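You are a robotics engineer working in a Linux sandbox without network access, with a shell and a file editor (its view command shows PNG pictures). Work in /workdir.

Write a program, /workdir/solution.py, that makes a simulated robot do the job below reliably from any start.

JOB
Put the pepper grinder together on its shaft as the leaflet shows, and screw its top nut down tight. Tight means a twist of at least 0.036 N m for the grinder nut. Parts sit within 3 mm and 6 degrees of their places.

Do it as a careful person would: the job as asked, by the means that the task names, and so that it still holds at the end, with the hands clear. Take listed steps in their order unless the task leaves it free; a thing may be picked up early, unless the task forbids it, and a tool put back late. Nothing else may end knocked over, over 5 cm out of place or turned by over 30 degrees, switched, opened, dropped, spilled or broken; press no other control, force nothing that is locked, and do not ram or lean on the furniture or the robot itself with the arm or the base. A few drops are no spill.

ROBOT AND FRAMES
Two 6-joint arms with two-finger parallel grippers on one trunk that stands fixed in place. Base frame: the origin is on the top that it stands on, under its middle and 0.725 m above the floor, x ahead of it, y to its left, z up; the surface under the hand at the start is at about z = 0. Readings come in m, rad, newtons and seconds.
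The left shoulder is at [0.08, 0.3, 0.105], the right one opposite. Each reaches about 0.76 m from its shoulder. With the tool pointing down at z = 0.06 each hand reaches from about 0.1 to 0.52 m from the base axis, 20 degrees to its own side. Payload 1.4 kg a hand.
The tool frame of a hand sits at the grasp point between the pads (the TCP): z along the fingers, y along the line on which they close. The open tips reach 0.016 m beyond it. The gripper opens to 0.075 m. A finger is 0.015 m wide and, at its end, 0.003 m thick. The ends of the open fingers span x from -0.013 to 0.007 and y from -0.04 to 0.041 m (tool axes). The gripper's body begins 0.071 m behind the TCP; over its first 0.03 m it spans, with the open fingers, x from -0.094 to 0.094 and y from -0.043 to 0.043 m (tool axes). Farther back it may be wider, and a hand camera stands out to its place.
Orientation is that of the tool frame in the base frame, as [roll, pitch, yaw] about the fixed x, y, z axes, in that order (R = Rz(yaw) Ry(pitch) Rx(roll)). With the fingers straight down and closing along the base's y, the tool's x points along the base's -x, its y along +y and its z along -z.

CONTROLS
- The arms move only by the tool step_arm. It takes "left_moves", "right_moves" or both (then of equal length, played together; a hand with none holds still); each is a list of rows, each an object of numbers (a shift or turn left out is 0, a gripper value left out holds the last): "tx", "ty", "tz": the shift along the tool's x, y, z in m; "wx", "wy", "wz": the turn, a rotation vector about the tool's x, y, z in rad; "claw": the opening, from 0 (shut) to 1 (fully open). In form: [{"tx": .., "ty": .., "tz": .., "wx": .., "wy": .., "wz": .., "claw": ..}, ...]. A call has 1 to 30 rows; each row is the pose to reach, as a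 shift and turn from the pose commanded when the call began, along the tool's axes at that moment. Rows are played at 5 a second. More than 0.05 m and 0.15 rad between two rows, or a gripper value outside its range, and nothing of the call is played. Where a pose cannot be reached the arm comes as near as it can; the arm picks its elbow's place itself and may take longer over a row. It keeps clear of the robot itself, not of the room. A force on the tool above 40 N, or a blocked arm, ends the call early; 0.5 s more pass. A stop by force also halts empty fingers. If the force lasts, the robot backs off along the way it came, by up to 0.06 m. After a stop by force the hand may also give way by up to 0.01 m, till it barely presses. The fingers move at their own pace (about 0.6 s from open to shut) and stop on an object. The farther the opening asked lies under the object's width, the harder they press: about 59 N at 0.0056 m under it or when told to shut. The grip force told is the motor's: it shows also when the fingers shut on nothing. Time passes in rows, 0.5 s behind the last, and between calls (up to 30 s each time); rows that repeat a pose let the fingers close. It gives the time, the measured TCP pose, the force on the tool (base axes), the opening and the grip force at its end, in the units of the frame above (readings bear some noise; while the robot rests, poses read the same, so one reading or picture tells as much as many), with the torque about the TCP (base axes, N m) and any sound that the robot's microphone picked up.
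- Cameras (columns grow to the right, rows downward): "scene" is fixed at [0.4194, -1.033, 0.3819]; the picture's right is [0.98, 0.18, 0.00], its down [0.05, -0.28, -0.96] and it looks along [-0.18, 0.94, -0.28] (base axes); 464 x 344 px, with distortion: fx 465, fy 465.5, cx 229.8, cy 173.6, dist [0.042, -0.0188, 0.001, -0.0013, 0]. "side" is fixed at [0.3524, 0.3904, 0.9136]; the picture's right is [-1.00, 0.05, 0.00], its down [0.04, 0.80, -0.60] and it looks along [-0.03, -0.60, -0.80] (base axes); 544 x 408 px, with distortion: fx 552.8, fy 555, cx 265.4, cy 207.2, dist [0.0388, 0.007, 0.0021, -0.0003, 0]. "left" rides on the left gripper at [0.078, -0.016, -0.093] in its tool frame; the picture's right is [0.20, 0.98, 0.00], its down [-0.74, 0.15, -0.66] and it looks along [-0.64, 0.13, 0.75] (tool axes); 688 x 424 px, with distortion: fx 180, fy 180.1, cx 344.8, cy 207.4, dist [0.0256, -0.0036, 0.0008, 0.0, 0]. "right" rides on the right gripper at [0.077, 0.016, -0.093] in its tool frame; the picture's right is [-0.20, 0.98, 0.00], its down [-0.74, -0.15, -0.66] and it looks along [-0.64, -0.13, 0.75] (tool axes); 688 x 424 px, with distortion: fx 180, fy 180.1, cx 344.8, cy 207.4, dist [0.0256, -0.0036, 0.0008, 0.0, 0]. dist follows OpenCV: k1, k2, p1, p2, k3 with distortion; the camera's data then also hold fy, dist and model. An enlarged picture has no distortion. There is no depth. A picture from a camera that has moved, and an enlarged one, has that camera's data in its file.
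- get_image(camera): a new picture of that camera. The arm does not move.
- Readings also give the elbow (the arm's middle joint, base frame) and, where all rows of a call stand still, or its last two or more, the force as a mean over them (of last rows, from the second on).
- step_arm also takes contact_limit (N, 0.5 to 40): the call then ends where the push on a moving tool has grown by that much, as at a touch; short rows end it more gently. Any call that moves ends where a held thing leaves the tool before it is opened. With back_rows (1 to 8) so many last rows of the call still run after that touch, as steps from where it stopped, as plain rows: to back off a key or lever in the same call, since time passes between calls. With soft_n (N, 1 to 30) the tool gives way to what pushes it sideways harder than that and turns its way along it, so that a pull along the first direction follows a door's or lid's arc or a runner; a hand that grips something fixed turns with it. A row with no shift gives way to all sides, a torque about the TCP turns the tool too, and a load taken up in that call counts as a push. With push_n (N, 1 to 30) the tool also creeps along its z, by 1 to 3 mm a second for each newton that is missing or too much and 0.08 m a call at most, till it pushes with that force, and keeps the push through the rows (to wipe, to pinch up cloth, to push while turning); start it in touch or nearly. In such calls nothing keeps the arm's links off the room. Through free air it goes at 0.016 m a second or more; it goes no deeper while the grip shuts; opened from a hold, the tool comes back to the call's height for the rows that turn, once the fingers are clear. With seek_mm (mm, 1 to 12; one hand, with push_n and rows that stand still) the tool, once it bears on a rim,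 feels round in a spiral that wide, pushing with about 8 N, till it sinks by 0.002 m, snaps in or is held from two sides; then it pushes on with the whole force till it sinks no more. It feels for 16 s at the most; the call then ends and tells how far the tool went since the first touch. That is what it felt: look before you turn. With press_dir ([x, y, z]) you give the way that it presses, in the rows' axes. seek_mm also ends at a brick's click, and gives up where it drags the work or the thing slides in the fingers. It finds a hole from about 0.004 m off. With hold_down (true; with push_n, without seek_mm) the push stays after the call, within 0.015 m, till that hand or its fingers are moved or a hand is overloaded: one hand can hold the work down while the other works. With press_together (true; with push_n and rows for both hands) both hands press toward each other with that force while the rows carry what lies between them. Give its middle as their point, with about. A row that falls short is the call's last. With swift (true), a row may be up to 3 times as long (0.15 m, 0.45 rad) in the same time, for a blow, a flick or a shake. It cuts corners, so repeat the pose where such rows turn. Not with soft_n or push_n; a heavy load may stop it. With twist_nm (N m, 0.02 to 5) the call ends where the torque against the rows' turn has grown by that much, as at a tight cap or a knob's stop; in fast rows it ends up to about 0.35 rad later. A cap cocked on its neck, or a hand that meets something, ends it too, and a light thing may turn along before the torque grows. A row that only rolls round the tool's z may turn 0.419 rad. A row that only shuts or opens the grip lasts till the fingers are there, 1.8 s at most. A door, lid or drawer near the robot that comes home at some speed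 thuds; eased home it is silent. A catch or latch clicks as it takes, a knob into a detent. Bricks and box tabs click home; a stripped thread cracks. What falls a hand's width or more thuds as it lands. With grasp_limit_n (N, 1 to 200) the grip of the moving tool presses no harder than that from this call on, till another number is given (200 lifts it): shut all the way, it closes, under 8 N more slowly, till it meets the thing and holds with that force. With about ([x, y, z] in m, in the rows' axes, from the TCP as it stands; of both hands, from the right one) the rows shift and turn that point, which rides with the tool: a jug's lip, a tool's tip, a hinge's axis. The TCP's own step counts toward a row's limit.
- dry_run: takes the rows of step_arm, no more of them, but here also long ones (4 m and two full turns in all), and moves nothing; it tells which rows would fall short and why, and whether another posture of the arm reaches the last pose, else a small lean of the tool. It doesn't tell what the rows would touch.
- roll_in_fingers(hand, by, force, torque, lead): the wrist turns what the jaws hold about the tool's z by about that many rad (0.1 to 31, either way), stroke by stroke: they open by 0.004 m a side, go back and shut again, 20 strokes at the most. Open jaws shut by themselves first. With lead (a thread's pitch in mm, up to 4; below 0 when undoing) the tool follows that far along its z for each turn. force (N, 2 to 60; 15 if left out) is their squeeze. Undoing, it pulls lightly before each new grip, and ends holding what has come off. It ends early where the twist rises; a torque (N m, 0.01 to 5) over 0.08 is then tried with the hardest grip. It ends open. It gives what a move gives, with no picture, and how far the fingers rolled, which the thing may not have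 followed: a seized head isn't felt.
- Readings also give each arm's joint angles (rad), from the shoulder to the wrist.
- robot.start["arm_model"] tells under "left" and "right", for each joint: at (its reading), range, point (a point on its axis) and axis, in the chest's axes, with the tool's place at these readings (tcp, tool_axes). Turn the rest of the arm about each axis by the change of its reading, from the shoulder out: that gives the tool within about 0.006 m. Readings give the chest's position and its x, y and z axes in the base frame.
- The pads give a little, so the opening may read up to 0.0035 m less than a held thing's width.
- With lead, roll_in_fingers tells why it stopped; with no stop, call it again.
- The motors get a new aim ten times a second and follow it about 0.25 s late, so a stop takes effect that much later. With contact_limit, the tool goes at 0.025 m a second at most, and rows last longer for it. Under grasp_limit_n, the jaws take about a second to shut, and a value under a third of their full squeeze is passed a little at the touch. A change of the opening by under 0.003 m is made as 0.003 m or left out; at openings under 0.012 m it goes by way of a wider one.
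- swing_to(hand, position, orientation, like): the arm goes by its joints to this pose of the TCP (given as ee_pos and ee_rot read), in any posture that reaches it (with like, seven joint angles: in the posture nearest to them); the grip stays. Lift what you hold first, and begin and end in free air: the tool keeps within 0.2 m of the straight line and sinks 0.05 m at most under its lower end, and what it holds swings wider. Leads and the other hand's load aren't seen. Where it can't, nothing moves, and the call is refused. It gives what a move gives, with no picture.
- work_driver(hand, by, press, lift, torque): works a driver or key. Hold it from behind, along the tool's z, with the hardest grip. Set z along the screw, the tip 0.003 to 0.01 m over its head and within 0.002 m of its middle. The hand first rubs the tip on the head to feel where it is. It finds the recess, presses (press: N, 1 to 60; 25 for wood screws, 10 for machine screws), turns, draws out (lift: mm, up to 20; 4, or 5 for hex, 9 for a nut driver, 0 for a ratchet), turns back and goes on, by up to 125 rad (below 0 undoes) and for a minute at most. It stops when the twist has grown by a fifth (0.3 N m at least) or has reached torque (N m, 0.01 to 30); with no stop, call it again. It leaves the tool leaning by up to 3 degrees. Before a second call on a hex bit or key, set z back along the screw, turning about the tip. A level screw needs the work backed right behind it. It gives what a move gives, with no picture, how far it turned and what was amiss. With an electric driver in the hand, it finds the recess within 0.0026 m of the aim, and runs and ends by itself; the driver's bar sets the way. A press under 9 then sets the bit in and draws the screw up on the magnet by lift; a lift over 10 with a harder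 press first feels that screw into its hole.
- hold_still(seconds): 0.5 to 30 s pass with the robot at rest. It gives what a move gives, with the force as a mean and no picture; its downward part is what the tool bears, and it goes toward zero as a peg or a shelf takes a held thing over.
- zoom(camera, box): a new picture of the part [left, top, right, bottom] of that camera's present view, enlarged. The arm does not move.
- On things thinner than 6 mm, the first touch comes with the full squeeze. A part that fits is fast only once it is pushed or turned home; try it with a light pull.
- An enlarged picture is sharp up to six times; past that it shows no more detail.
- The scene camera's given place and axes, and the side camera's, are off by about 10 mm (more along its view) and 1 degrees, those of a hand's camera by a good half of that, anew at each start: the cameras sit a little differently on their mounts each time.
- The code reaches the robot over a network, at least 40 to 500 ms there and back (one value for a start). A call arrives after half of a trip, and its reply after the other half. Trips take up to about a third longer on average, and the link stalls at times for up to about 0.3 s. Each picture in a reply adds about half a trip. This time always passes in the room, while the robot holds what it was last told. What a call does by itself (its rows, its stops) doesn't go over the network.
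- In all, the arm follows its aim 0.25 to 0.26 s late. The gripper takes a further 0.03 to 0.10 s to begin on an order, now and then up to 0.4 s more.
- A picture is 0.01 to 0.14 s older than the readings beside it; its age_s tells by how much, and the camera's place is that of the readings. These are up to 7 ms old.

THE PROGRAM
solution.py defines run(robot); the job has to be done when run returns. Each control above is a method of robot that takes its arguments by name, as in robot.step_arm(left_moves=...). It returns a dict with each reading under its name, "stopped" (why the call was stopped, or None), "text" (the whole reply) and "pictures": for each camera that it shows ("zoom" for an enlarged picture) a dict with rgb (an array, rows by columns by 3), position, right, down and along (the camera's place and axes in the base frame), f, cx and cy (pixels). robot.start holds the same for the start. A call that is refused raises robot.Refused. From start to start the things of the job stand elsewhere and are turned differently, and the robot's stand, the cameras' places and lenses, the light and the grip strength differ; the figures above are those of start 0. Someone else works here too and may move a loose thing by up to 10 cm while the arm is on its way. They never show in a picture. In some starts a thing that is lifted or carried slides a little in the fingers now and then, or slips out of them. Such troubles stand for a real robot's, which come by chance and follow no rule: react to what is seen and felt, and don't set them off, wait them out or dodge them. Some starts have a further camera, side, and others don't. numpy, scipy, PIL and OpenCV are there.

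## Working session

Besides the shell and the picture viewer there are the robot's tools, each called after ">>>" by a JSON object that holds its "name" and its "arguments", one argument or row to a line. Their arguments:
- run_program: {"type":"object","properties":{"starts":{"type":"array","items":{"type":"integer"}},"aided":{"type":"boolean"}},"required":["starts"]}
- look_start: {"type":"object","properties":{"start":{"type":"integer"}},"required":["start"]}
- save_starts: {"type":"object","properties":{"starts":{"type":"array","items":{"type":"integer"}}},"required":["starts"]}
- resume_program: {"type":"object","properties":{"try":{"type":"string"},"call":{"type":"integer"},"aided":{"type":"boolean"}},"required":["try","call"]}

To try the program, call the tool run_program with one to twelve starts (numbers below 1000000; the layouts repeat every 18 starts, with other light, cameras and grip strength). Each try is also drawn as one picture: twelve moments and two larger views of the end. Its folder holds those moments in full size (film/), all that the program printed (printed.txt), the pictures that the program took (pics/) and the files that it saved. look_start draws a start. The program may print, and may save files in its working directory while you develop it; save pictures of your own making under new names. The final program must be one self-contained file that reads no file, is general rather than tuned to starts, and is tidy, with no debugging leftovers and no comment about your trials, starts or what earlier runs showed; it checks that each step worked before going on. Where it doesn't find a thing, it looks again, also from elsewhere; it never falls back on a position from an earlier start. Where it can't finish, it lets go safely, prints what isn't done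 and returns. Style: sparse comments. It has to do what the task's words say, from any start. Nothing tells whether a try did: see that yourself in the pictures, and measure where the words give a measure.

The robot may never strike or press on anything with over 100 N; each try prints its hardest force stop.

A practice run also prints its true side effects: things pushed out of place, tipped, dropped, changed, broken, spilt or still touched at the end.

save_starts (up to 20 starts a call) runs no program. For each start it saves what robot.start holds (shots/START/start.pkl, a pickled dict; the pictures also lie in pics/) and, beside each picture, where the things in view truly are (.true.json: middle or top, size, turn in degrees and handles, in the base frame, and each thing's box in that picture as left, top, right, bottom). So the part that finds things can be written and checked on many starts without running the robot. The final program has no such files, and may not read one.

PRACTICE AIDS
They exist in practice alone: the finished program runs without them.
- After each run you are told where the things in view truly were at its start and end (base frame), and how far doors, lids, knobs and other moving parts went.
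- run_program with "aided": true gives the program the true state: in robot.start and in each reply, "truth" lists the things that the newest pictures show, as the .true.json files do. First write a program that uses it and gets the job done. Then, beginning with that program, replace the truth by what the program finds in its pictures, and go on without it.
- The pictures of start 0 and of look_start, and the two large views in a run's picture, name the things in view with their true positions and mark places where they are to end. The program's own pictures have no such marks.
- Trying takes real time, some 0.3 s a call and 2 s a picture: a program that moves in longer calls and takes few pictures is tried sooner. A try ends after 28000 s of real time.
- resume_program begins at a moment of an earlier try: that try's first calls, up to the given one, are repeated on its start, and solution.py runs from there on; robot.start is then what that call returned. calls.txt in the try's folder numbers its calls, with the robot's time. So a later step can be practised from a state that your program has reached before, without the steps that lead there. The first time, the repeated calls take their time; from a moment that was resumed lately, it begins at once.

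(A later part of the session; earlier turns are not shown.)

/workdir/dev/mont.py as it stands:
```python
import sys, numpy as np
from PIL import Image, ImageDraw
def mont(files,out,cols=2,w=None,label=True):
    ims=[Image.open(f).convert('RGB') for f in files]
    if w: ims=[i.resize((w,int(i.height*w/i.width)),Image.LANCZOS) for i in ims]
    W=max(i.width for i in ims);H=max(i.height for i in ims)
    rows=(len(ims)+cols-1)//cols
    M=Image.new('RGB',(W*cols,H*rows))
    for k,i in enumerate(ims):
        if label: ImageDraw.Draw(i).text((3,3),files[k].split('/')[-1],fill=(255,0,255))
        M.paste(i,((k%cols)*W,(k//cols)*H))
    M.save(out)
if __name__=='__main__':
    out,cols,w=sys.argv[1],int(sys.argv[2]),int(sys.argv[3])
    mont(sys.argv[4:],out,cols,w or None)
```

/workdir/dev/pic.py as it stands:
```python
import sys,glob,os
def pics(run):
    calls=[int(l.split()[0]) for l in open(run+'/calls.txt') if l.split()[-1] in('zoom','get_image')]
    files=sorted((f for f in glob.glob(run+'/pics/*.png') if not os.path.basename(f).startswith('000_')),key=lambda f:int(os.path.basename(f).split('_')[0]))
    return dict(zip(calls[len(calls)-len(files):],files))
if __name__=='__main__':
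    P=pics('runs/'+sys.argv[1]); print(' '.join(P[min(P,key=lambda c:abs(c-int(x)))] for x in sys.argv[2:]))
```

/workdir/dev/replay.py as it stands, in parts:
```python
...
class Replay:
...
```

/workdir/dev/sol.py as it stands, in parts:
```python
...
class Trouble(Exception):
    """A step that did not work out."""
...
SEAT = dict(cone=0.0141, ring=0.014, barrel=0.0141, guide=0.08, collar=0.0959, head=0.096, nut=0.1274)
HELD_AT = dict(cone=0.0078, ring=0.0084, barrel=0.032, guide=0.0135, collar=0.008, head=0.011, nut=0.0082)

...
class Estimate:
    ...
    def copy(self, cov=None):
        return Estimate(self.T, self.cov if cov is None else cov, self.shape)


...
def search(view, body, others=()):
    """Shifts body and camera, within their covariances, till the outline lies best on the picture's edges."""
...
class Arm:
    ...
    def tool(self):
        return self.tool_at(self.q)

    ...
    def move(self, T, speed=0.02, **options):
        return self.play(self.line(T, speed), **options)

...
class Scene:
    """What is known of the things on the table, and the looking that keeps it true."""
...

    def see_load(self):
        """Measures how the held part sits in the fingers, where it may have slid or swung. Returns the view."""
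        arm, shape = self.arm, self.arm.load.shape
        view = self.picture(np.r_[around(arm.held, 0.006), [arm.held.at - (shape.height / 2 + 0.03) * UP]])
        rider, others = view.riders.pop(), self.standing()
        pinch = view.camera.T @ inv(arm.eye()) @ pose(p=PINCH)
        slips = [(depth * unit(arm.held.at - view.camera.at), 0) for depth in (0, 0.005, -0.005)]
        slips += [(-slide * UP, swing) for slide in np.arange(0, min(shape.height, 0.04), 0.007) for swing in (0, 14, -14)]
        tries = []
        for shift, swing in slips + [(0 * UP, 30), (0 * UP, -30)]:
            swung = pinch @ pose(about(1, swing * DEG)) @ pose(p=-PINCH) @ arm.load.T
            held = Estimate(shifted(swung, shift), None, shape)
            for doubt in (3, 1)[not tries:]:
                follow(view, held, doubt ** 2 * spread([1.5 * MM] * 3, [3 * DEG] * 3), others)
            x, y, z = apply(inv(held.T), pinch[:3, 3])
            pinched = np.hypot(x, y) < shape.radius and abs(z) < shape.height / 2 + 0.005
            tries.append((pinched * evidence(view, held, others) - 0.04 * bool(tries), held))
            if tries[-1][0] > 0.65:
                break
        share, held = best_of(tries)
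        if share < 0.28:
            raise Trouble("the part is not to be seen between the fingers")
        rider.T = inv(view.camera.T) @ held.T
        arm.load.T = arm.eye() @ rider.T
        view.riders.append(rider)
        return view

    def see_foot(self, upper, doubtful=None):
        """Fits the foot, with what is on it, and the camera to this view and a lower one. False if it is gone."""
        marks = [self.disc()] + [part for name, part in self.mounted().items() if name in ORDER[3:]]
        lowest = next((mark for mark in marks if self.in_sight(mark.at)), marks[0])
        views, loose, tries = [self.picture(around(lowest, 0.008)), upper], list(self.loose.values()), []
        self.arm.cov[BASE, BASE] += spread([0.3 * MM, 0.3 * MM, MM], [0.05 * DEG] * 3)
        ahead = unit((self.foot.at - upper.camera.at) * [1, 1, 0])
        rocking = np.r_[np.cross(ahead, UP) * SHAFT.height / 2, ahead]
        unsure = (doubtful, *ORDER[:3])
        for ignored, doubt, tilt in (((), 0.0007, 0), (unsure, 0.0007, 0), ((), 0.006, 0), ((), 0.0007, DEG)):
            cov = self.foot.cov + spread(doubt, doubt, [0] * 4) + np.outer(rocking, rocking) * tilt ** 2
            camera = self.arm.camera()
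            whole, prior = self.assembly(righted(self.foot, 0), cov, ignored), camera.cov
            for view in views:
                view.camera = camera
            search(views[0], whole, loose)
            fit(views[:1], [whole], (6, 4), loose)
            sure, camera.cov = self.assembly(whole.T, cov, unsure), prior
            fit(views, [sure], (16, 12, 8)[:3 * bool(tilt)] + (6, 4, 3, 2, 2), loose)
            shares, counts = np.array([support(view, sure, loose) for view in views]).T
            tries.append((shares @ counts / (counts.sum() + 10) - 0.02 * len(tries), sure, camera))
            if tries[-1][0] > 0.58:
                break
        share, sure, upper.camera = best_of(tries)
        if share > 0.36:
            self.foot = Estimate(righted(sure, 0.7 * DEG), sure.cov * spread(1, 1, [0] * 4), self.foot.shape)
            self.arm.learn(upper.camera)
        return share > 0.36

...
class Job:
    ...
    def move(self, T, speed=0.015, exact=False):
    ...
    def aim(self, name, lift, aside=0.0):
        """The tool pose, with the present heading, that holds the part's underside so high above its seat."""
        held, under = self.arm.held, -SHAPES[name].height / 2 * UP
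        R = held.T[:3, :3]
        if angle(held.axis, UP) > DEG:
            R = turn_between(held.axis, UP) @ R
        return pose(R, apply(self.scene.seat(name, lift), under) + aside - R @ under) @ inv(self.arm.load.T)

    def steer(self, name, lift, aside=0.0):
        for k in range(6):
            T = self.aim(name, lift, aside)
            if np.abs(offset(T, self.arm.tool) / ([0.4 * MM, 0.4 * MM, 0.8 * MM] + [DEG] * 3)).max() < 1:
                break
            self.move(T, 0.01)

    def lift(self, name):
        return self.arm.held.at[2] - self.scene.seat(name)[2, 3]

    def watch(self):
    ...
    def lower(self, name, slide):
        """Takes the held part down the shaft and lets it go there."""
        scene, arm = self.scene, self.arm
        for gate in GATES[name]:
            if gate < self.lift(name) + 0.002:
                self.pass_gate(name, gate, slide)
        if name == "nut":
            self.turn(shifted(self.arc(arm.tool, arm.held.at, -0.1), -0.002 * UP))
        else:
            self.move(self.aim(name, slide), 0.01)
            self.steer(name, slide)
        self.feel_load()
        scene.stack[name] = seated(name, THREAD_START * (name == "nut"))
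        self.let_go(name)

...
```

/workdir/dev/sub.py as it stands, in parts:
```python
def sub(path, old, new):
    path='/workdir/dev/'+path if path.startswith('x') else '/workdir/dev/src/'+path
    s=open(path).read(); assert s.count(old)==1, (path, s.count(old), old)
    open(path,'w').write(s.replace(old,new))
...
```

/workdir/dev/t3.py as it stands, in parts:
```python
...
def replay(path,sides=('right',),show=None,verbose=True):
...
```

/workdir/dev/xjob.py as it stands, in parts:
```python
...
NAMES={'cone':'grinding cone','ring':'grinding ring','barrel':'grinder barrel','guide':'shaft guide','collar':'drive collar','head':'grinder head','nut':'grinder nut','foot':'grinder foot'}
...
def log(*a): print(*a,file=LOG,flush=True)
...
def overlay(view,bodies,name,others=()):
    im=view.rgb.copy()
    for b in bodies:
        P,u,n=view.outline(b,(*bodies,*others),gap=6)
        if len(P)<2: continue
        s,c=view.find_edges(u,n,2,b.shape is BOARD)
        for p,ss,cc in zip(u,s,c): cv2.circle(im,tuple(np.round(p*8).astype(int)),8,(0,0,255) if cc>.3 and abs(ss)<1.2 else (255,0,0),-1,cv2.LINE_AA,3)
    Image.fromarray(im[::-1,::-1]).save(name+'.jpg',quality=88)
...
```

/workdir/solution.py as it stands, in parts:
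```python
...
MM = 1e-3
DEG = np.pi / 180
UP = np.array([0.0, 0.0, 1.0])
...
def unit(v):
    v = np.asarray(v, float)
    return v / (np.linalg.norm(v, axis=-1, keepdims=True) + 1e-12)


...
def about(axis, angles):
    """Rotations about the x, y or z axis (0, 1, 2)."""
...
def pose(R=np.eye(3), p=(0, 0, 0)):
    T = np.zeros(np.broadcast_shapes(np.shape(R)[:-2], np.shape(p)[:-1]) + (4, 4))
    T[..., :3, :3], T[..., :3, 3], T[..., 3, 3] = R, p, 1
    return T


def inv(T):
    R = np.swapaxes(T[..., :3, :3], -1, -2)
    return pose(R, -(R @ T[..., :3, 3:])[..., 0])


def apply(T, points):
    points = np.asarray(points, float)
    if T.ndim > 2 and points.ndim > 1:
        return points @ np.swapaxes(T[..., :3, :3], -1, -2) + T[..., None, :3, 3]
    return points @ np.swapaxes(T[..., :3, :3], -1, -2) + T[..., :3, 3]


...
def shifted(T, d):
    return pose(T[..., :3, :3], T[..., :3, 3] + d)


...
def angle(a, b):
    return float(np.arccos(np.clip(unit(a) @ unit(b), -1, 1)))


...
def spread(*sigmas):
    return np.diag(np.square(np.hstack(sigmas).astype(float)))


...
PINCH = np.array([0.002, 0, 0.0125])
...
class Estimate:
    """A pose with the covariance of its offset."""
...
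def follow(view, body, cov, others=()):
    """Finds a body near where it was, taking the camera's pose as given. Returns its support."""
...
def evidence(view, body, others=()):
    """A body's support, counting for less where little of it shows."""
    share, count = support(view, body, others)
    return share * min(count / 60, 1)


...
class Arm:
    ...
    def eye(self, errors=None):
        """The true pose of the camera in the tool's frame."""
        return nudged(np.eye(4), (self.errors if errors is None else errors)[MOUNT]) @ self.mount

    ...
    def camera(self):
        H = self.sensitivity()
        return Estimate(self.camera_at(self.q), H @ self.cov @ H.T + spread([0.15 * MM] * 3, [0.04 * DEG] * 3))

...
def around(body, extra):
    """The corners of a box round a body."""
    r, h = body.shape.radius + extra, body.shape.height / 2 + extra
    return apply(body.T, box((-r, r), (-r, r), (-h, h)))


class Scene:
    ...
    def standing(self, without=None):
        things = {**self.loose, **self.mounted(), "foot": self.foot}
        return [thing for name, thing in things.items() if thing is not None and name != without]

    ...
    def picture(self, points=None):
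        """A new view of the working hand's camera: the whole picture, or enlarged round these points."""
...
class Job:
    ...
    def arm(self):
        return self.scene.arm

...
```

```bash
cd /workdir && cat > dev/t60.py <<'EOF'
import re,glob,sys,numpy as np
num=r'-?\d+\.?\d*'
for f in sorted(sum([glob.glob(f'runs/{r}_*/log.txt') for r in sys.argv[1:]],[])):
    name=''
    for l in open(f):
        m=re.search(r'== step (\w+)',l)
        if m: name=m[1]
        m=re.search(r'^\s*(\d+)\s+watch \[(.*?)\] true \[(.*?)\] tilt \[(.*?)\] (\S+) load (\S+) d\[(.*?)\] (\S+)deg',l)
        if not m: continue
        v=lambda s:np.array([float(x) for x in s.split()])
        est,tr,ti,d=v(m[2]),v(m[3]),v(m[4]),v(m[7]); tt=float(m[5]) if m[5]!='None' else np.nan
        bad=abs(np.linalg.norm(ti)-tt)>5 or np.linalg.norm(est-tr)>4
        if bad or float(m[8])>6 or np.linalg.norm(d)>2.5:
            print(f[5:-8],m[1],name,'BAD' if bad else '   ','lift',est[2],'err',np.round(est-tr,0),'tilt %.0f/%s'%(np.linalg.norm(ti),m[5]),m[6],'d',d,m[8])
EOF
python dev/t60.py 028 029 033 036 031 030 | cut -c1-150 | head -90; cat dev/replay.py
```

```text
028_start101 366 nut     lift 28.9 err [-0.  0. -0.] tilt 2/1 0.81/1 d [2.4 0.  1.6] 1.6
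028_start104 376 collar BAD lift 61.6 err [-1. -0.  1.] tilt 1/179 0.77/1 d [ 0. -0.  0.] 0.3
028_start104 384 collar BAD lift 40.4 err [-1. -1.  0.] tilt 0/179 0.77/1 d [-0. -0.  0.] 0.1
028_start104 389 collar BAD lift 42.4 err [-1. -1.  0.] tilt 0/179 0.77/1 d [-0.  0.  0.] 0.0
028_start105 289 collar     lift 57.8 err [-0.  0.  1.] tilt 1/1 0.75/1 d [ 2.3 -0.1  2.5] 1.1
028_start107 99 cone BAD lift 125.2 err [-6. -9.  1.] tilt 4/1 0.52/27 d [ 6.9  2.5 -7. ] 3.7
028_start107 103 cone BAD lift 124.1 err [ -6. -10.   0.] tilt 0/4 0.40/27 d [-0.5 -0.2  0.5] 0.2
028_start107 108 cone     lift 123.4 err [-0. -1.  0.] tilt 1/5 0.49/27 d [-5.9 -2.3  6.7] 0.4
028_start107 240 barrel     lift 17.0 err [ 0. -0.  1.] tilt 1/1 0.83/1 d [1.9 0.1 2.1] 1.3
029_start201 204 barrel     lift 141.3 err [2. 0. 0.] tilt 2/2 0.82/1 d [ 2.5 -0.   3.1] 2.6
029_start202 407 nut     lift 29.0 err [-2. -3.  0.] tilt 5/0 0.55/27 d [ 2.3  0.7 -2.1] 4.4
029_start206 354 collar BAD lift 61.8 err [ 2.  1. -2.] tilt 0/180 0.70/1 d [-0.1 -0.1  0.2] 0.1
029_start206 359 collar BAD lift 44.0 err [0. 0. 0.] tilt 0/179 0.70/1 d [-0. -0. -0.] 0.1
029_start206 362 collar BAD lift 42.8 err [ 0.  0. -0.] tilt 0/180 0.70/1 d [-0. -0.  0.] 0.0
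029_start207 308 collar BAD lift 62.6 err [-1.  0. -0.] tilt 0/179 0.75/1 d [ 0.1  0.  -0. ] 0.4
029_start207 313 collar BAD lift 41.7 err [-1.  0. -0.] tilt 0/179 0.74/1 d [-0.  0.  0.] 0.0
029_start212 354 collar BAD lift 61.8 err [-1. -1.  1.] tilt 0/179 0.71/1 d [ 0.1  0.  -0.1] 0.4
029_start212 362 collar BAD lift 41.7 err [-0. -1. -0.] tilt 1/179 0.70/1 d [-0.1 -0.   0.1] 0.1
029_start212 366 collar BAD lift 42.1 err [ 0. -1.  0.] tilt 1/179 0.71/1 d [-0.  0.  0.] 0.1
029_start212 371 collar BAD lift 41.9 err [-0. -0. -0.] tilt 1/179 0.71/1 d [ 0. -0. -0.] 0.0
030_start216 528 collar BAD lift 61.4 err [-1. -1.  1.] tilt 1/179 0.69/1 d [-0.   0.   0.1] 0.4
030_start216 531 collar BAD lift 42.4 err [-1. -1.  0.] tilt 1/179 0.67/1 d [ 0. -0. -0.] 0.1
030_start216 536 collar BAD lift 40.3 err [-1. -1.  0.] tilt 1/179 0.70/1 d [-0.  0. -0.] 0.1
030_start216 540 collar BAD lift 40.8 err [-1. -1.  1.] tilt 1/179 0.66/1 d [ 0.  0. -0.] 0.0
030_start216 544 collar BAD lift 38.3 err [-2. -1. -1.] tilt 0/180 0.68/1 d [ 0.  0. -0.] 0.0
030_start216 553 collar BAD lift 42.8 err [-2. -1.  1.] tilt 1/180 0.70/1 d [-0.  -0.   0.1] 0.2
030_start216 556 collar BAD lift 42.7 err [-1. -1.  1.] tilt 1/180 0.71/1 d [ 0.  0. -0.] 0.1
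030_start217 307 cone BAD lift 132.0 err [  1.  -6. -11.] tilt 18/0 0.63/27 d [ 9.9 -5.5  6.4] 17.7
030_start217 315 cone BAD lift 127.4 err [ 2. -3. -8.] tilt 2/18 0.62/27 d [-2.8  1.  -1.6] 1.5
030_start217 320 cone BAD lift 127.6 err [-1. -0. -3.] tilt 2/16 0.60/27 d [-3.3  4.7 -1.8] 1.7
030_start217 328 cone     lift 128.4 err [-1. -1.  0.] tilt 14/15 0.58/27 d [-3.8 -0.2 -3. ] 14.4
030_start221 292 guide     lift 9.0 err [-0.  0.  0.] tilt 1/2 0.75/1 d [2.5 0.  2.1] 1.5
030_start227 96 cone BAD lift 122.9 err [-8. -1. -0.] tilt 15/0 0.62/27 d [ 5.7  1.3 -4.2] 14.7
030_start227 103 cone     lift 127.9 err [-3. -1.  2.] tilt 14/15 0.61/27 d [-5.7 -1.4  4.2] 14.4
030_start227 1120 guide BAD lift 63.0 err [-2.  2.  5.] tilt 0/0 0.77/1 d [ 0.1  0.  -0.1] 0.0
030_start227 1128 guide BAD lift 63.1 err [-1.  0.  7.] tilt 1/1 0.76/1 d [ 0. -0. -0.] 0.6
030_start227 1136 guide     lift 56.5 err [ 2. -1.  2.] tilt 16/16 0.64/27 d [ 0.5 -0.1 -1.1] 18.5
031_start15 509 collar BAD lift 59.5 err [-2.  0.  2.] tilt 1/178 0.74/1 d [ 3.7 -0.   3.6] 1.2
031_start15 513 collar BAD lift 40.8 err [-2. -0.  1.] tilt 0/179 0.74/1 d [ 0.   0.  -0.1] 0.1
031_start15 519 collar BAD lift 41.8 err [-1. -0.  1.] tilt 0/179 0.76/1 d [-0.  0.  0.] 0.1
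031_start17 573 collar BAD lift 63.6 err [-0.  0.  1.] tilt 1/180 0.70/1 d [ 0.2 -0.1 -0.2] 0.2
031_start17 578 collar BAD lift 41.7 err [-1.  1.  1.] tilt 0/180 0.70/1 d [ 0.  -0.  -0.1] 0.0
031_start26 548 collar BAD lift 63.2 err [-1.  0.  1.] tilt 1/179 0.76/1 d [-0.3 -0.1  0.4] 0.5
031_start26 551 collar BAD lift 41.6 err [-1. -0. -0.] tilt 1/179 0.76/1 d [ 0.2  0.1 -0.3] 0.1
031_start31 192 ring     lift 140.6 err [-0.  0. -0.] tilt 1/1 0.79/1 d [2.8 0.  2.3] 1.4
031_start58 587 nut BAD lift 31.4 err [-2. -4.  0.] tilt 1/1 0.61/27 d [ 1.6  0.4 -1.7] 0.6
031_start62 142 ring     lift 140.6 err [ 1.  1. -0.] tilt 1/1 0.76/1 d [2.4 0.1 1.8] 1.5
031_start63 183 ring     lift 140.9 err [ 0.  0. -0.] tilt 1/1 0.81/1 d [ 3.8 -0.1  3.3] 1.2
031_start63 372 collar BAD lift 63.3 err [-2.  0.  1.] tilt 0/179 0.74/1 d [-0.1 -0.1  0.3] 0.4
031_start63 378 collar BAD lift 40.1 err [-1.  0.  0.] tilt 1/179 0.76/1 d [ 0.  0. -0.] 0.0
031_start63 383 collar BAD lift 42.4 err [-1. -0.  0.] tilt 0/179 0.73/1 d [-0. -0.  0.] 0.0
031_start65 153 ring     lift 146.4 err [ 0.  1. -1.] tilt 1/1 0.72/1 d [ 2.  -0.   1.9] 0.4
033_start236 184 barrel     lift 144.2 err [1. 2. 0.] tilt 0/0 0.83/1 d [ 1.9 -0.2  1.9] 0.3
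033_start238 280 collar BAD lift 39.2 err [ 4.  1. -2.] tilt 1/0 0.73/1 d [ 0.1 -0.  -0.1] 0.1
033_start250 97 cone     lift 143.0 err [-1.  0.  1.] tilt 2/2 0.77/1 d [ 2.3 -0.   2.1] 1.5
036_start1008 95 cone BAD lift 133.7 err [  3.  -1. -11.] tilt 17/1 0.53/27 d [ 7.8 -3.2 10.2] 17.6
036_start1008 103 cone BAD lift 127.1 err [ 2.  1. -6.] tilt 2/17 0.52/27 d [-4.1  2.4 -3. ] 2.3
036_start1008 106 cone BAD lift 127.4 err [ 1.  1. -3.] tilt 2/15 0.49/27 d [-2.4  0.5 -3. ] 1.6
036_start1008 111 cone     lift 127.6 err [-1. -1.  1.] tilt 13/13 0.46/27 d [-1.2  0.3 -4.3] 13.1
036_start1008 222 barrel     lift 16.4 err [-0.  1.  0.] tilt 1/1 0.78/1 d [2.7 0.  0.5] 1.0
"""offline replay: R=Replay(run); job=R.job(call) ; the fake robot hands out the pictures taken after that call"""
import sys,os,json,glob
os.chdir('/workdir'); sys.path.insert(0,'/workdir/dev')
_src=''.join(open(f).read() for f in sorted(glob.glob('/workdir/dev/src/*.py')))
_x=open('/workdir/dev/xjob.py').read().replace("open('log.txt','w')","sys.stdout")
_r=open('/workdir/dev/xrun.py').read(); _r=_r[:_r.index('CTX=dict')]
exec(compile(_src+_x+_r,'<src>','exec'),globals())
from pic import pics
def load_pic(f):
    d=json.load(open(f[:-4]+'.json')); d['rgb']=np.array(Image.open(f).convert('RGB')); return d
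class Fake(Spy):
    def __init__(s,P,call): s.P=P; s.n=call; s.Refused=KeyError
    def __getattr__(s,n): raise AttributeError(n)
    def nxt(s):
        s.n=min(c for c in s.P if c>s.n); return load_pic(s.P[s.n])
    def zoom(s,**k): return dict(pictures=dict(zoom=s.nxt()))
    def get_image(s,camera): return dict(pictures={camera:s.nxt()})
class Replay:
    def __init__(s,run):
        s.dir='/workdir/runs/'+run; s.P=pics(s.dir); s.events=pickle.load(open(s.dir+'/data.pkl','rb')).get('events',[])
    def job(s,call,kind='ev'):
        return load_job('%s/%s_%04d.pkl'%(s.dir,kind,call),Fake(s.P,call))
```

```bash
cd /workdir; sed -n '/^def support/,/^def [a-z]*(.*/p' dev/src/d_vision.py | head -70; sed -n '/^def search/,/^def fit/p' dev/src/d_vision.py | head -50; sed -n '/^class View/,/^def /p' dev/src/d_vision.py | head -130; cat dev/xjob.py | grep -n "def overlay" -A12
```

```text
def support(view, body, others=()):
    """The share of a body's visible edges that the picture bears out, and their number."""
    points, pixels, normals = view.outline(body, others)
    if len(points) < 4:
        return 0.0, 0
    shift, clear = view.find_edges(pixels, normals, 2, body.shape is BOARD)
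    return float((clear * np.exp(-(shift / 1.5) ** 4)).mean()), len(points)
def search(view, body, others=()):
    """Shifts body and camera, within their covariances, till the outline lies best on the picture's edges."""
    points, pixels, normals = view.outline(body, others)
    if len(points) < 8:
        return
    middle = points.mean(0)
    slope = view.slopes(np.tile(middle, (2, 1)), np.eye(2))
    free = [(e, sign * np.c_[slope, np.cross(middle - e.at, slope)])
            for e, sign in ((body, 1), (view.camera, -1)) if e.cov is not None]
    play = sum(J @ e.cov @ J.T for e, J in free) + 9 * np.eye(2)
    reach = int(min(3.5 * np.sqrt(play.diagonal().max()), 150))
    shifts = np.dstack(np.meshgrid(*[np.arange(-reach, reach + 1)] * 2))
    score = view.matches(pixels, normals, reach) - 0.008 * ((shifts @ np.linalg.inv(play)) * shifts).sum(2)
    best = shifts[np.unravel_index(score.argmax(), score.shape)]
    for e, J in free:
        e.T = nudged(e.T, e.cov @ J.T @ np.linalg.solve(play, best))


def fit(views, bodies, reaches=(6, 4, 3, 2, 2), others=()):
class View:
    """An undistorted picture, its camera and what may block its sight; riders are given in the camera's frame."""

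    def __init__(self, picture, camera, blockers=(), riders=()):
        self.camera, self.blockers, self.riders = camera, list(blockers), list(riders)
        self.f = np.array([picture["f"], picture.get("fy", picture["f"])], float)
        self.c = np.array([picture["cx"], picture["cy"]], float) - 0.5
        self.rgb = np.ascontiguousarray(picture["rgb"], np.uint8)
        self.size = np.array(self.rgb.shape[1::-1])
        self.bulge = 0.0
        if picture.get("dist") is not None:
            self.bulge = max(picture["dist"][0], 0)
            K = np.array([[self.f[0], 0, self.c[0]], [0, self.f[1], self.c[1]], [0, 0, 1]])
            maps = cv2.initUndistortRectifyMap(K, np.array(picture["dist"], float), None, K,
                                               tuple(self.size), cv2.CV_32FC1)
            self.rgb = cv2.remap(self.rgb, *maps, cv2.INTER_CUBIC, borderMode=cv2.BORDER_REPLICATE)
        root = np.sqrt(cv2.GaussianBlur(self.rgb.astype(np.float32), (0, 0), 0.8) / 255 + 0.02)
        light = root.mean(2, keepdims=True)
        self.tones = np.dstack([light, 2 * (root - light)])
        self.green = np.log(root[..., 1:2] / root[..., :1])

    def reduced(self, factor):
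        rgb = cv2.resize(self.rgb, None, fx=factor, fy=factor, interpolation=cv2.INTER_AREA)
        (f, fy), (cx, cy) = self.f * factor, (self.c + 0.5) * factor
        return View(dict(rgb=rgb, f=f, fy=fy, cx=cx, cy=cy), self.camera, self.blockers, self.riders)

    def project(self, points):
        local = apply(inv(self.camera.T), points)
        return self.c + self.f * local[..., :2] / np.maximum(local[..., 2:], 1e-3)

    def rays(self, pixels):
        flat = (np.asarray(pixels, float) - self.c) / self.f
        return unit(np.concatenate([flat, np.ones_like(flat[..., :1])], -1) @ self.camera.T[:3, :3].T)

    def shows(self, points, border=3):
        pixels = self.project(points) - self.c
        pixels = self.c + pixels * (1 + self.bulge * ((pixels / self.f) ** 2).sum(-1, keepdims=True))
        seen = ((pixels > border) & (pixels < self.size - 1 - border)).all(-1)
        return seen & ((points - self.camera.at) @ self.camera.axis > 0.02)

    def scale(self, point):
        """Pixels per metre at that point."""
        return self.f[0] / max((point - self.camera.at) @ self.camera.axis, 0.03)

    def unblocked(self, points, others):
        seen = self.shows(points)
        for other in [*others, *(Estimate(self.camera.T @ r.T, None, r.shape) for r in self.riders)]:
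            back = inv(other.T)
            if seen.any():
                seen[seen] = ~other.shape.hides(apply(back, points[seen]), apply(back, self.camera.at))
        return seen

    def outline(self, body, others=(), gap=4.0):
        """The visible edges of a body: points in space, their pixels and the normals there."""
        eye = apply(inv(body.T), self.camera.at)
        points, tangents, outward = body.shape.edges(eye, gap / self.scale(body.at))
        points, R = apply(body.T, points), body.T[:3, :3]
        seen = self.unblocked(points, [b for b in (*others, *self.blockers) if b is not body])
        points, tangents, outward = points[seen], tangents[seen] @ R.T, outward[seen] @ R.T
        pixels = self.project(points)
        normals = unit(self.project(points + 1e-4 * tangents) - pixels)[:, ::-1] * [1, -1]
        side = ((self.project(points + 1e-4 * outward) - pixels) * normals).sum(1)
        return points, pixels, normals * np.where(side < 0, -1, 1)[:, None]

    def slopes(self, points, normals):
        """How far each point's pixel goes along its normal as the point moves along the world's axes."""
        local = apply(inv(self.camera.T), points)
        slope = normals * self.f / local[:, 2:]
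        return np.c_[slope, -(slope * local[:, :2]).sum(1) / local[:, 2]] @ self.camera.T[:3, :3].T

    @cached_property
    def edge_maps(self):
        """For eight directions, how clear an edge lies near each pixel."""
        gx, gy = (cv2.Sobel(self.tones, cv2.CV_32F, k, 1 - k, scale=1 / 8) for k in (1, 0))
        xx, xy, yy = (cv2.GaussianBlur((a * b).sum(2), (0, 0), 0.7) for a, b in ((gx, gx), (gx, gy), (gy, gy)))
        turns = np.arange(8, dtype=np.float32) * np.pi / 8
        across = [np.sqrt(np.abs(xx * np.cos(a) ** 2 + xy * np.sin(2 * a) + yy * np.sin(a) ** 2)) for a in turns]
        net = [np.maximum(across[k] - 2 * across[k - 4] - 0.002, 0) for k in range(8)]
        near = [cv2.GaussianBlur(cv2.dilate(n / (n + 0.012), np.ones((3, 3))), (0, 0), 1.0) for n in net]
        return (255 * np.array(near)).astype(np.uint8)

    def clarity(self, pixels, normals):
        """How clear an edge with these normals lies near each pixel (0 to 1)."""
        bins = np.round(np.arctan2(normals[..., 1], normals[..., 0]) * 8 / np.pi).astype(int) % 8
        x, y = np.moveaxis(np.clip(np.round(pixels), 0, self.size - 1).astype(int), -1, 0)
        return self.edge_maps[bins, y, x] / np.float32(255)

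    def matches(self, pixels, normals, reach):
        """How well an outline lies on edges after each shift within reach; no direction outweighs the others."""
        maps = np.pad(self.edge_maps, ((0, 0), (reach, reach), (reach, reach)))
        bins = np.round(np.arctan2(normals[:, 1], normals[:, 0]) * 8 / np.pi).astype(int) % 8
        weights = np.float32(1 / np.maximum(np.bincount(bins, minlength=8), len(bins) / 6 + 1))[bins]
        score = np.zeros((2 * reach + 1,) * 2, np.float32)
        for k, weight, (x, y) in zip(bins, weights, np.round(pixels).astype(int)):
            score += weight * maps[k, y:y + 2 * reach + 1, x:x + 2 * reach + 1]
        return score / (255 * weights.sum() + 1e-6)

    def colours(self, points):
        """The logarithms of green over red, of green over blue and of green itself where these points show."""
        r, g, b = np.moveaxis(np.log(sample(cv2.blur(self.rgb, (2, 2)), self.project(points) + 0.5) + np.float32(5)), -1, 0)
        return np.stack([g - r, g - b, g], -1)

    def contrast(self, pixels, normals, reach, green):
        """How strongly an edge shows at each step along the normals; with green, only one that ends it."""
        steps = np.arange(-reach - 1.5, reach + 1.6, 0.5)
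        line = pixels[:, None] + steps[:, None] * normals[:, None]
        aside = normals[:, None, ::-1] * [1.5, -1.5]
        left, middle, right = (sample(self.green if green else self.tones, line + k * aside) for k in (-1, 0, 1))
        mean = (left + middle + right) / 3
        fall = (mean[:, :-4] - mean[:, 4:]) / 2
        across = fall[..., 0] if green else np.linalg.norm(fall, axis=2)
        along = np.linalg.norm(left - right, axis=2)[:, 2:-2] / 3
        return steps[2:-2], across, along

    def find_edges(self, pixels, normals, reach, green=False):
        """The shift to the likeliest edge along each normal, and how clear that edge is (0 to 1)."""
        steps, across, along = self.contrast(pixels, normals, reach, green)
        before, here, after = across[:, :-2], across[:, 1:-1], across[:, 2:]
        net = np.maximum(here - 1.5 * along[:, 1:-1] - 0.002, 0)
        clear = net / (net + 0.008) * ((here >= before) & (here > after))
        best = (clear * np.exp(-0.7 * (steps[1:-1] / reach) ** 2)).argmax(1)
        pick = (np.arange(len(best)), best)
        fine = (after - before)[pick] / np.maximum((2 * here - before - after)[pick], 1e-9) / 4
        return steps[1:-1][best] + np.clip(fine, -0.25, 0.25), clear[pick]


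def search(view, body, others=()):
34:def overlay(view,bodies,name,others=()):
35-    im=view.rgb.copy()
36-    for b in bodies:
37-        P,u,n=view.outline(b,(*bodies,*others),gap=6)
38-        if len(P)<2: continue
39-        s,c=view.find_edges(u,n,2,b.shape is BOARD)
40-        for p,ss,cc in zip(u,s,c): cv2.circle(im,tuple(np.round(p*8).astype(int)),8,(0,0,255) if cc>.3 and abs(ss)<1.2 else (255,0,0),-1,cv2.LINE_AA,3)
41-    Image.fromarray(im[::-1,::-1]).save(name+'.jpg',quality=88)
42-def to_mine(truth,board):
43-    b=truth['grinder board']; B=pose(about(2,b['yaw']*DEG),b['centre'][:2]+[0])
44-    if board.T[:3,0]@B[:3,0]<0: B=B@pose(about(2,np.pi))
45-    return board.T@inv(B)
46-def fixed_zoom(robot,cam,P,k=6):
```

```bash
cd /workdir && cmp solution.py dev/bak/solution_034.py && cat > dev/t61.py <<'EOF'
exec(open('/workdir/dev/replay.py').read())
from mont import mont
files=[]
for run,call in [('028_start107',99),('030_start217',307),('030_start227',96),('036_start1008',95),('031_start58',587),('029_start202',407)]:
    R=Replay(run); ev=max((e for e in R.events if e['kind']=='watch' and e['call']<call),key=lambda e:e['call'])
    job=R.job(ev['call']); s=job.scene; arm=s.arm; shape=arm.load.shape
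    view=s.picture(np.r_[around(arm.held,0.006),[arm.held.at-(shape.height/2+0.03)*UP]])
    rider,others=view.riders.pop(),s.standing()
    pinch=view.camera.T@inv(arm.eye())@pose(p=PINCH)
    was=pinch@pose(p=-PINCH)@arm.load.T
    slips=[(d*unit(arm.held.at-view.camera.at),0) for d in (0,.005,-.005)]
    slips+=[(-sl*UP,sw) for sl in np.arange(0,min(shape.height,.04),.007) for sw in (0,14,-14)]
    tries=[]
    for shift,swing in slips+[(0*UP,30),(0*UP,-30)]:
        held=Estimate(shifted(pinch@pose(about(1,swing*DEG))@pose(p=-PINCH)@arm.load.T,shift),None,shape)
        for doubt in (3,1)[not tries:]: follow(view,held,doubt**2*spread([1.5*MM]*3,[3*DEG]*3),others)
        tries.append((evidence(view,held,others),held))
    print(run,'unmoved %.2f'%evidence(view,Estimate(was,None,shape),others),'pinch in part',np.round(apply(inv(was),pinch[:3,3])*1e3,1))
    side=pinch[:3,1]; ahead=np.cross(side,UP)
    order=[0]+sorted(range(1,len(tries)),key=lambda k:-tries[k][0])[:4]
    for k in order:
        e,h=tries[k]; d=(h.at-was[:3,3])*1e3; p=apply(inv(h.T),pinch[:3,3])*1e3
        print('   %2d ev %.2f side %.1f ahead %.1f up %.1f tilt %.1f roll %.1f pinch r %.1f z %.1f'%(k,e,d@side,d@ahead,d[2],angle(h.axis,was[:3,2])/DEG,(h.axis-was[:3,2])@side/DEG,np.hypot(*p[:2]),p[2]))
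    for k in order[:2]:
        n='/tmp/ov_%s_%d'%(run,k); overlay(view,[tries[k][1]],n,others); files.append(n+'.jpg')
mont(files[:8],'/tmp/ov.png',2,560)
EOF
python dev/t61.py
```

```text
028_start107 unmoved 0.47 pinch in part [ 0.7  0.9 -2. ]
    0 ev 0.47 side -0.0 ahead 0.1 up -0.0 tilt 0.1 roll -0.0 pinch r 1.1 z -2.0
    2 ev 0.52 side 2.5 ahead -9.8 up 0.2 tilt 3.7 roll 0.4 pinch r 11.3 z -1.4
    3 ev 0.47 side -0.0 ahead 0.1 up -0.0 tilt 0.1 roll -0.0 pinch r 1.1 z -2.0
    9 ev 0.47 side -0.4 ahead 1.5 up -0.7 tilt 3.6 roll 0.0 pinch r 0.3 z -1.4
    6 ev 0.47 side -0.4 ahead 1.5 up -0.7 tilt 3.6 roll -0.0 pinch r 0.3 z -1.4
030_start217 unmoved 0.54 pinch in part [-1.2  1.1 -1.9]
    0 ev 0.54 side -0.0 ahead 0.1 up 0.0 tilt 0.2 roll 0.1 pinch r 1.6 z -1.9
    4 ev 0.63 side -5.5 ahead -2.5 up -11.5 tilt 17.7 roll -0.8 pinch r 5.8 z 10.3
   11 ev 0.54 side -0.0 ahead 0.1 up 0.0 tilt 0.2 roll 0.1 pinch r 1.5 z -1.9
    6 ev 0.54 side -0.0 ahead 0.1 up 0.0 tilt 0.2 roll 0.1 pinch r 1.6 z -1.9
    1 ev 0.54 side -0.0 ahead 0.1 up 0.0 tilt 0.1 roll 0.1 pinch r 1.6 z -1.9
030_start227 unmoved 0.54 pinch in part [-0.9 -0.1 -2. ]
    0 ev 0.53 side -0.1 ahead -0.2 up 0.0 tilt 0.2 roll 0.1 pinch r 1.1 z -2.1
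    4 ev 0.62 side 1.3 ahead -7.0 up -1.0 tilt 14.7 roll -4.9 pinch r 8.0 z 1.0
    1 ev 0.53 side -0.1 ahead -0.2 up 0.0 tilt 0.2 roll 0.1 pinch r 1.1 z -2.1
    6 ev 0.53 side -0.1 ahead -0.2 up 0.0 tilt 0.2 roll 0.1 pinch r 1.1 z -2.1
    3 ev 0.53 side -0.1 ahead -0.2 up 0.0 tilt 0.2 roll 0.1 pinch r 1.1 z -2.1
036_start1008 unmoved 0.40 pinch in part [ 0.2  0.  -2.6]
    0 ev 0.43 side 0.0 ahead -0.1 up -0.0 tilt 0.7 roll 0.1 pinch r 0.3 z -2.6
    4 ev 0.53 side -3.2 ahead 1.9 up -12.7 tilt 17.6 roll -2.8 pinch r 5.7 z 9.0
    6 ev 0.46 side -0.0 ahead 0.5 up -0.3 tilt 3.5 roll -0.1 pinch r 0.2 z -2.3
    3 ev 0.43 side 0.0 ahead -0.1 up -0.0 tilt 0.7 roll 0.1 pinch r 0.3 z -2.6
    2 ev 0.43 side 0.0 ahead -0.1 up -0.0 tilt 0.7 roll 0.1 pinch r 0.3 z -2.6
031_start58 unmoved 0.61 pinch in part [-0.4  1.2  0.5]
    0 ev 0.56 side 0.4 ahead -2.3 up -0.1 tilt 0.6 roll -0.3 pinch r 3.6 z 0.7
    6 ev 0.60 side -0.1 ahead 1.1 up 0.0 tilt 1.7 roll 0.2 pinch r 0.2 z 0.5
    9 ev 0.60 side -0.1 ahead 1.1 up 0.0 tilt 1.7 roll 0.2 pinch r 0.2 z 0.5
    1 ev 0.60 side -0.1 ahead 1.1 up 0.0 tilt 1.7 roll 0.2 pinch r 0.2 z 0.5
    2 ev 0.58 side 0.6 ahead -2.6 up -0.0 tilt 0.5 roll -0.1 pinch r 3.9 z 0.6
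029_start202 unmoved 0.52 pinch in part [-0.  -0.2 -0.2]
    0 ev 0.55 side 0.7 ahead -3.1 up -0.2 tilt 4.4 roll -0.2 pinch r 2.9 z 0.3
    6 ev 0.54 side 0.0 ahead -0.5 up -0.4 tilt 4.3 roll -0.8 pinch r 0.3 z 0.3
    1 ev 0.54 side 0.0 ahead -0.5 up -0.4 tilt 4.3 roll -0.8 pinch r 0.3 z 0.3
    9 ev 0.53 side 0.0 ahead -0.5 up -0.4 tilt 4.3 roll -0.8 pinch r 0.3 z 0.3
    2 ev 0.53 side 0.7 ahead -3.2 up -0.1 tilt 3.5 roll -0.3 pinch r 3.1 z 0.1
```

View /tmp/ov.png

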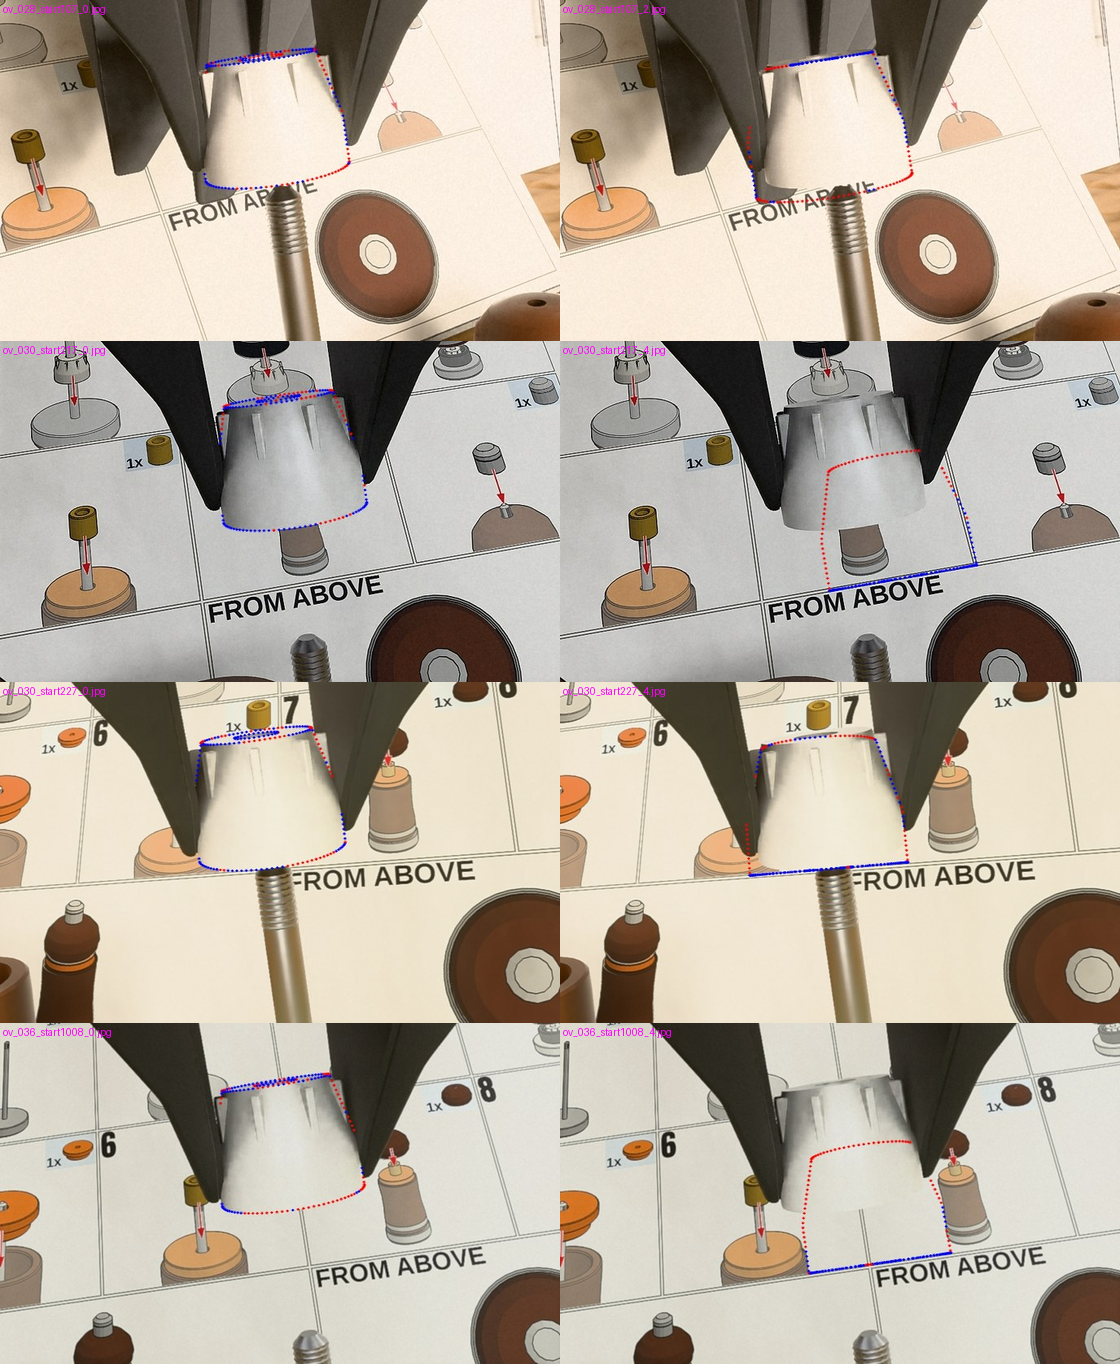

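```bash
cd /workdir && cat dev/sub.py && cp -r dev/src dev/bak/src_034 && cat > /tmp/e.py <<'EOF'
exec(open('/workdir/dev/sub.py').read())
sub('c_parts.py','head=0.011, nut=0.0082','head=0.008, nut=0.0082')
sub('g_scene.py','''            x, y, z = apply(inv(held.T), pinch[:3, 3])
            pinched = np.hypot(x, y) < shape.radius and abs(z) < shape.height / 2 + 0.005
            tries.append((pinched * evidence(view, held, others) - 0.04 * bool(tries), held))
            if tries[-1][0] > 0.65:
''','''            x, y, z = apply(inv(held.T), pinch[:3, 3])
            pinched = np.hypot(x, y) < shape.radius and abs(z) < shape.height / 2 + 0.005
            moved = inv(pinch) @ held.T @ inv(before)
            oddness = np.linalg.norm(moved[:3, 3] / [0.08, 0.03, 0.08]) + 0.2 * angle(moved[:3, :3] @ before[:3, 2], before[:3, 2])
            tries.append((pinched * evidence(view, held, others) - min(oddness, 0.22) - 0.03 * bool(tries), held))
            if tries[-1][0] > 0.62:
''')
sub('g_scene.py','''        pinch = view.camera.T @ inv(arm.eye()) @ pose(p=PINCH)
''','''        pinch, before = view.camera.T @ inv(arm.eye()) @ pose(p=PINCH), pose(p=-PINCH) @ arm.load.T
''')
sub('g_scene.py','''            swung = pinch @ pose(about(1, swing * DEG)) @ pose(p=-PINCH) @ arm.load.T
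            held = Estimate(shifted(swung, shift), None, shape)
''','''            held = Estimate(shifted(pinch @ pose(about(1, swing * DEG)) @ before, shift), None, shape)
''')
sub('g_scene.py','''            moved = inv(pinch) @ held.T @ inv(before)
            oddness = np.linalg.norm(moved[:3, 3] / [0.08, 0.03, 0.08]) + 0.2 * angle(moved[:3, :3] @ before[:3, 2], before[:3, 2])
''','''            now = inv(pinch) @ held.T
            oddness = np.linalg.norm((now @ inv(before))[:3, 3] / [0.08, 0.03, 0.08]) + 0.2 * angle(now[:3, 2], before[:3, 2])
''')
sub('i_job.py','''    def steer(self, name, lift, aside=0.0):
        for k in range(6):
''','''    def steer(self, name, lift, aside=0.0):
        """Brings the held part to this height; a long way down is taken in steps, each of which has to go freely."""
        while self.lift(name) > lift + 0.015:
            goal = self.lift(name) - 0.011
            self.move(self.aim(name, goal, aside), 0.006)
            if self.lift(name) > goal + 0.006:
                self.move(shifted(self.arm.tool, 0.02 * UP))
                raise Trouble(f"the {name} does not slide down")
        for _ in range(6):
''')
sub('i_job.py','''            self.move(self.aim(name, slide), 0.01)
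            self.steer(name, slide)
''','''            self.steer(name, slide)
''')
EOF
python /tmp/e.py && cat dev/src/*.py > dev/sol.py && python dev/lint.py; grep -n "steer(" dev/sol.py; sed -n '/def see_load/,/def see_foot/p' dev/sol.py
cat > dev/t62.py <<'EOF'
import sys
exec(open('/workdir/dev/replay.py').read())
import re
_old=open('/workdir/dev/bak/src_034/g_scene.py').read(); _old=_old[_old.index('    def see_load'):_old.index('    def see_foot')]
exec('class Old:\n'+_old)
n=0;diff=0
for d in sorted(sum([glob.glob('runs/%s_*'%r) for r in sys.argv[1:]],[])):
    R=Replay(d[5:])
    for ev in R.events:
        if ev['kind']!='watch' or 'truth' not in ev: continue
        res=[]
        for f in (Old.see_load,Scene.see_load):
            try:
                job=R.job(ev['call']); was=job.arm.load.T.copy(); f(job.scene); res.append(job.arm.load.T.copy())
            except Trouble as e: res.append(None)
        n+=1
        if any(r is None for r in res): print(d,ev['call'],job.todo[0],'trouble',[r is None for r in res],flush=True); continue
        a,b=res
        if np.linalg.norm((a-b)[:3,3])>.001 or angle(a[:3,2],b[:3,2])>2*DEG:
            diff+=1
            print(d[5:],ev['call'],job.todo[0],*['| d %s %.1fdeg tilt %.0f'%(np.round((r-was)[:3,3]*1e3,1),angle(r[:3,2],was[:3,2])/DEG,angle((job.arm.tool@r)[:3,2],UP)/DEG) for r in res],'true tilt',ev['truth'].get(NAMES[job.todo[0]],{}).get('tilt'),flush=True)
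print(n,diff)
EOF
(python dev/t62.py 028 030 036 > /tmp/t62a.txt 2>&1 &) ; timeout 560 python dev/t62.py 029 031 033 > /tmp/t62b.txt 2>&1; cat /tmp/t62a.txt /tmp/t62b.txt | cut -c1-170
```

```text
def sub(path, old, new):
    path='/workdir/dev/'+path if path.startswith('x') else '/workdir/dev/src/'+path
    s=open(path).read(); assert s.count(old)==1, (path, s.count(old), old)
    open(path,'w').write(s.replace(old,new))
def between(path, a, b, new):
    path='/workdir/dev/'+path if path.startswith('x') else '/workdir/dev/src/'+path
    s=open(path).read(); i=s.index(a); j=s.index(b,i) if b else len(s)
    open(path,'w').write(s[:i]+new+s[j:])
undefined []
unused []
unread attrs []
unknown attrs ['Refused', 'as_matrix', 'as_rotvec', 'choice', 'default_rng', 'dijkstra', 'equations', 'from_euler', 'from_matrix', 'from_rotvec', 'get_image', 'neighbors', 'simplices', 'start', 'step_arm', 'uniform']
lines 2172 long []
1902:    def steer(self, name, lift, aside=0.0):
1932:            self.steer(name, lift, aside)
1935:                return self.steer(name, lift, aside)
1965:            self.steer(name, slide)
    def see_load(self):
        """Measures how the held part sits in the fingers, where it may have slid or swung. Returns the view."""
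        arm, shape = self.arm, self.arm.load.shape
        view = self.picture(np.r_[around(arm.held, 0.006), [arm.held.at - (shape.height / 2 + 0.03) * UP]])
        rider, others = view.riders.pop(), self.standing()
        pinch, before = view.camera.T @ inv(arm.eye()) @ pose(p=PINCH), pose(p=-PINCH) @ arm.load.T
        slips = [(depth * unit(arm.held.at - view.camera.at), 0) for depth in (0, 0.005, -0.005)]
        slips += [(-slide * UP, swing) for slide in np.arange(0, min(shape.height, 0.04), 0.007) for swing in (0, 14, -14)]
        tries = []
        for shift, swing in slips + [(0 * UP, 30), (0 * UP, -30)]:
            held = Estimate(shifted(pinch @ pose(about(1, swing * DEG)) @ before, shift), None, shape)
            for doubt in (3, 1)[not tries:]:
                follow(view, held, doubt ** 2 * spread([1.5 * MM] * 3, [3 * DEG] * 3), others)
            x, y, z = apply(inv(held.T), pinch[:3, 3])
            pinched = np.hypot(x, y) < shape.radius and abs(z) < shape.height / 2 + 0.005
            now = inv(pinch) @ held.T
            oddness = np.linalg.norm((now @ inv(before))[:3, 3] / [0.08, 0.03, 0.08]) + 0.2 * angle(now[:3, 2], before[:3, 2])
            tries.append((pinched * evidence(view, held, others) - min(oddness, 0.22) - 0.03 * bool(tries), held))
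            if tries[-1][0] > 0.62:
                break
        share, held = best_of(tries)
        if share < 0.28:
            raise Trouble("the part is not to be seen between the fingers")
        rider.T = inv(view.camera.T) @ held.T
        arm.load.T = arm.eye() @ rider.T
        view.riders.append(rider)
        return view

    def see_foot(self, upper, doubtful=None):
028_start107 97 cone | d [ 6.9  2.5 -7. ] 3.7deg tilt 4 | d [-0.  -0.   0.1] 0.1deg tilt 1 true tilt 1
runs/028_start107 106 cone trouble [False, True]
030_start217 305 cone | d [ 9.9 -5.5  6.4] 17.7deg tilt 18 | d [-0.1 -0.   0.1] 0.2deg tilt 0 true tilt 0
030_start227 94 cone | d [ 5.7  1.3 -4.2] 14.7deg tilt 15 | d [ 0.1 -0.1 -0.2] 0.2deg tilt 0 true tilt 0
036_start1008 93 cone | d [ 7.8 -3.2 10.2] 17.6deg tilt 18 | d [ 0.1  0.  -0. ] 0.7deg tilt 1 true tilt 1
469 4
031_start58 585 nut | d [ 1.6  0.4 -1.7] 0.6deg tilt 1 | d [-0.8 -0.1  0.8] 1.7deg tilt 1 true tilt 1
```

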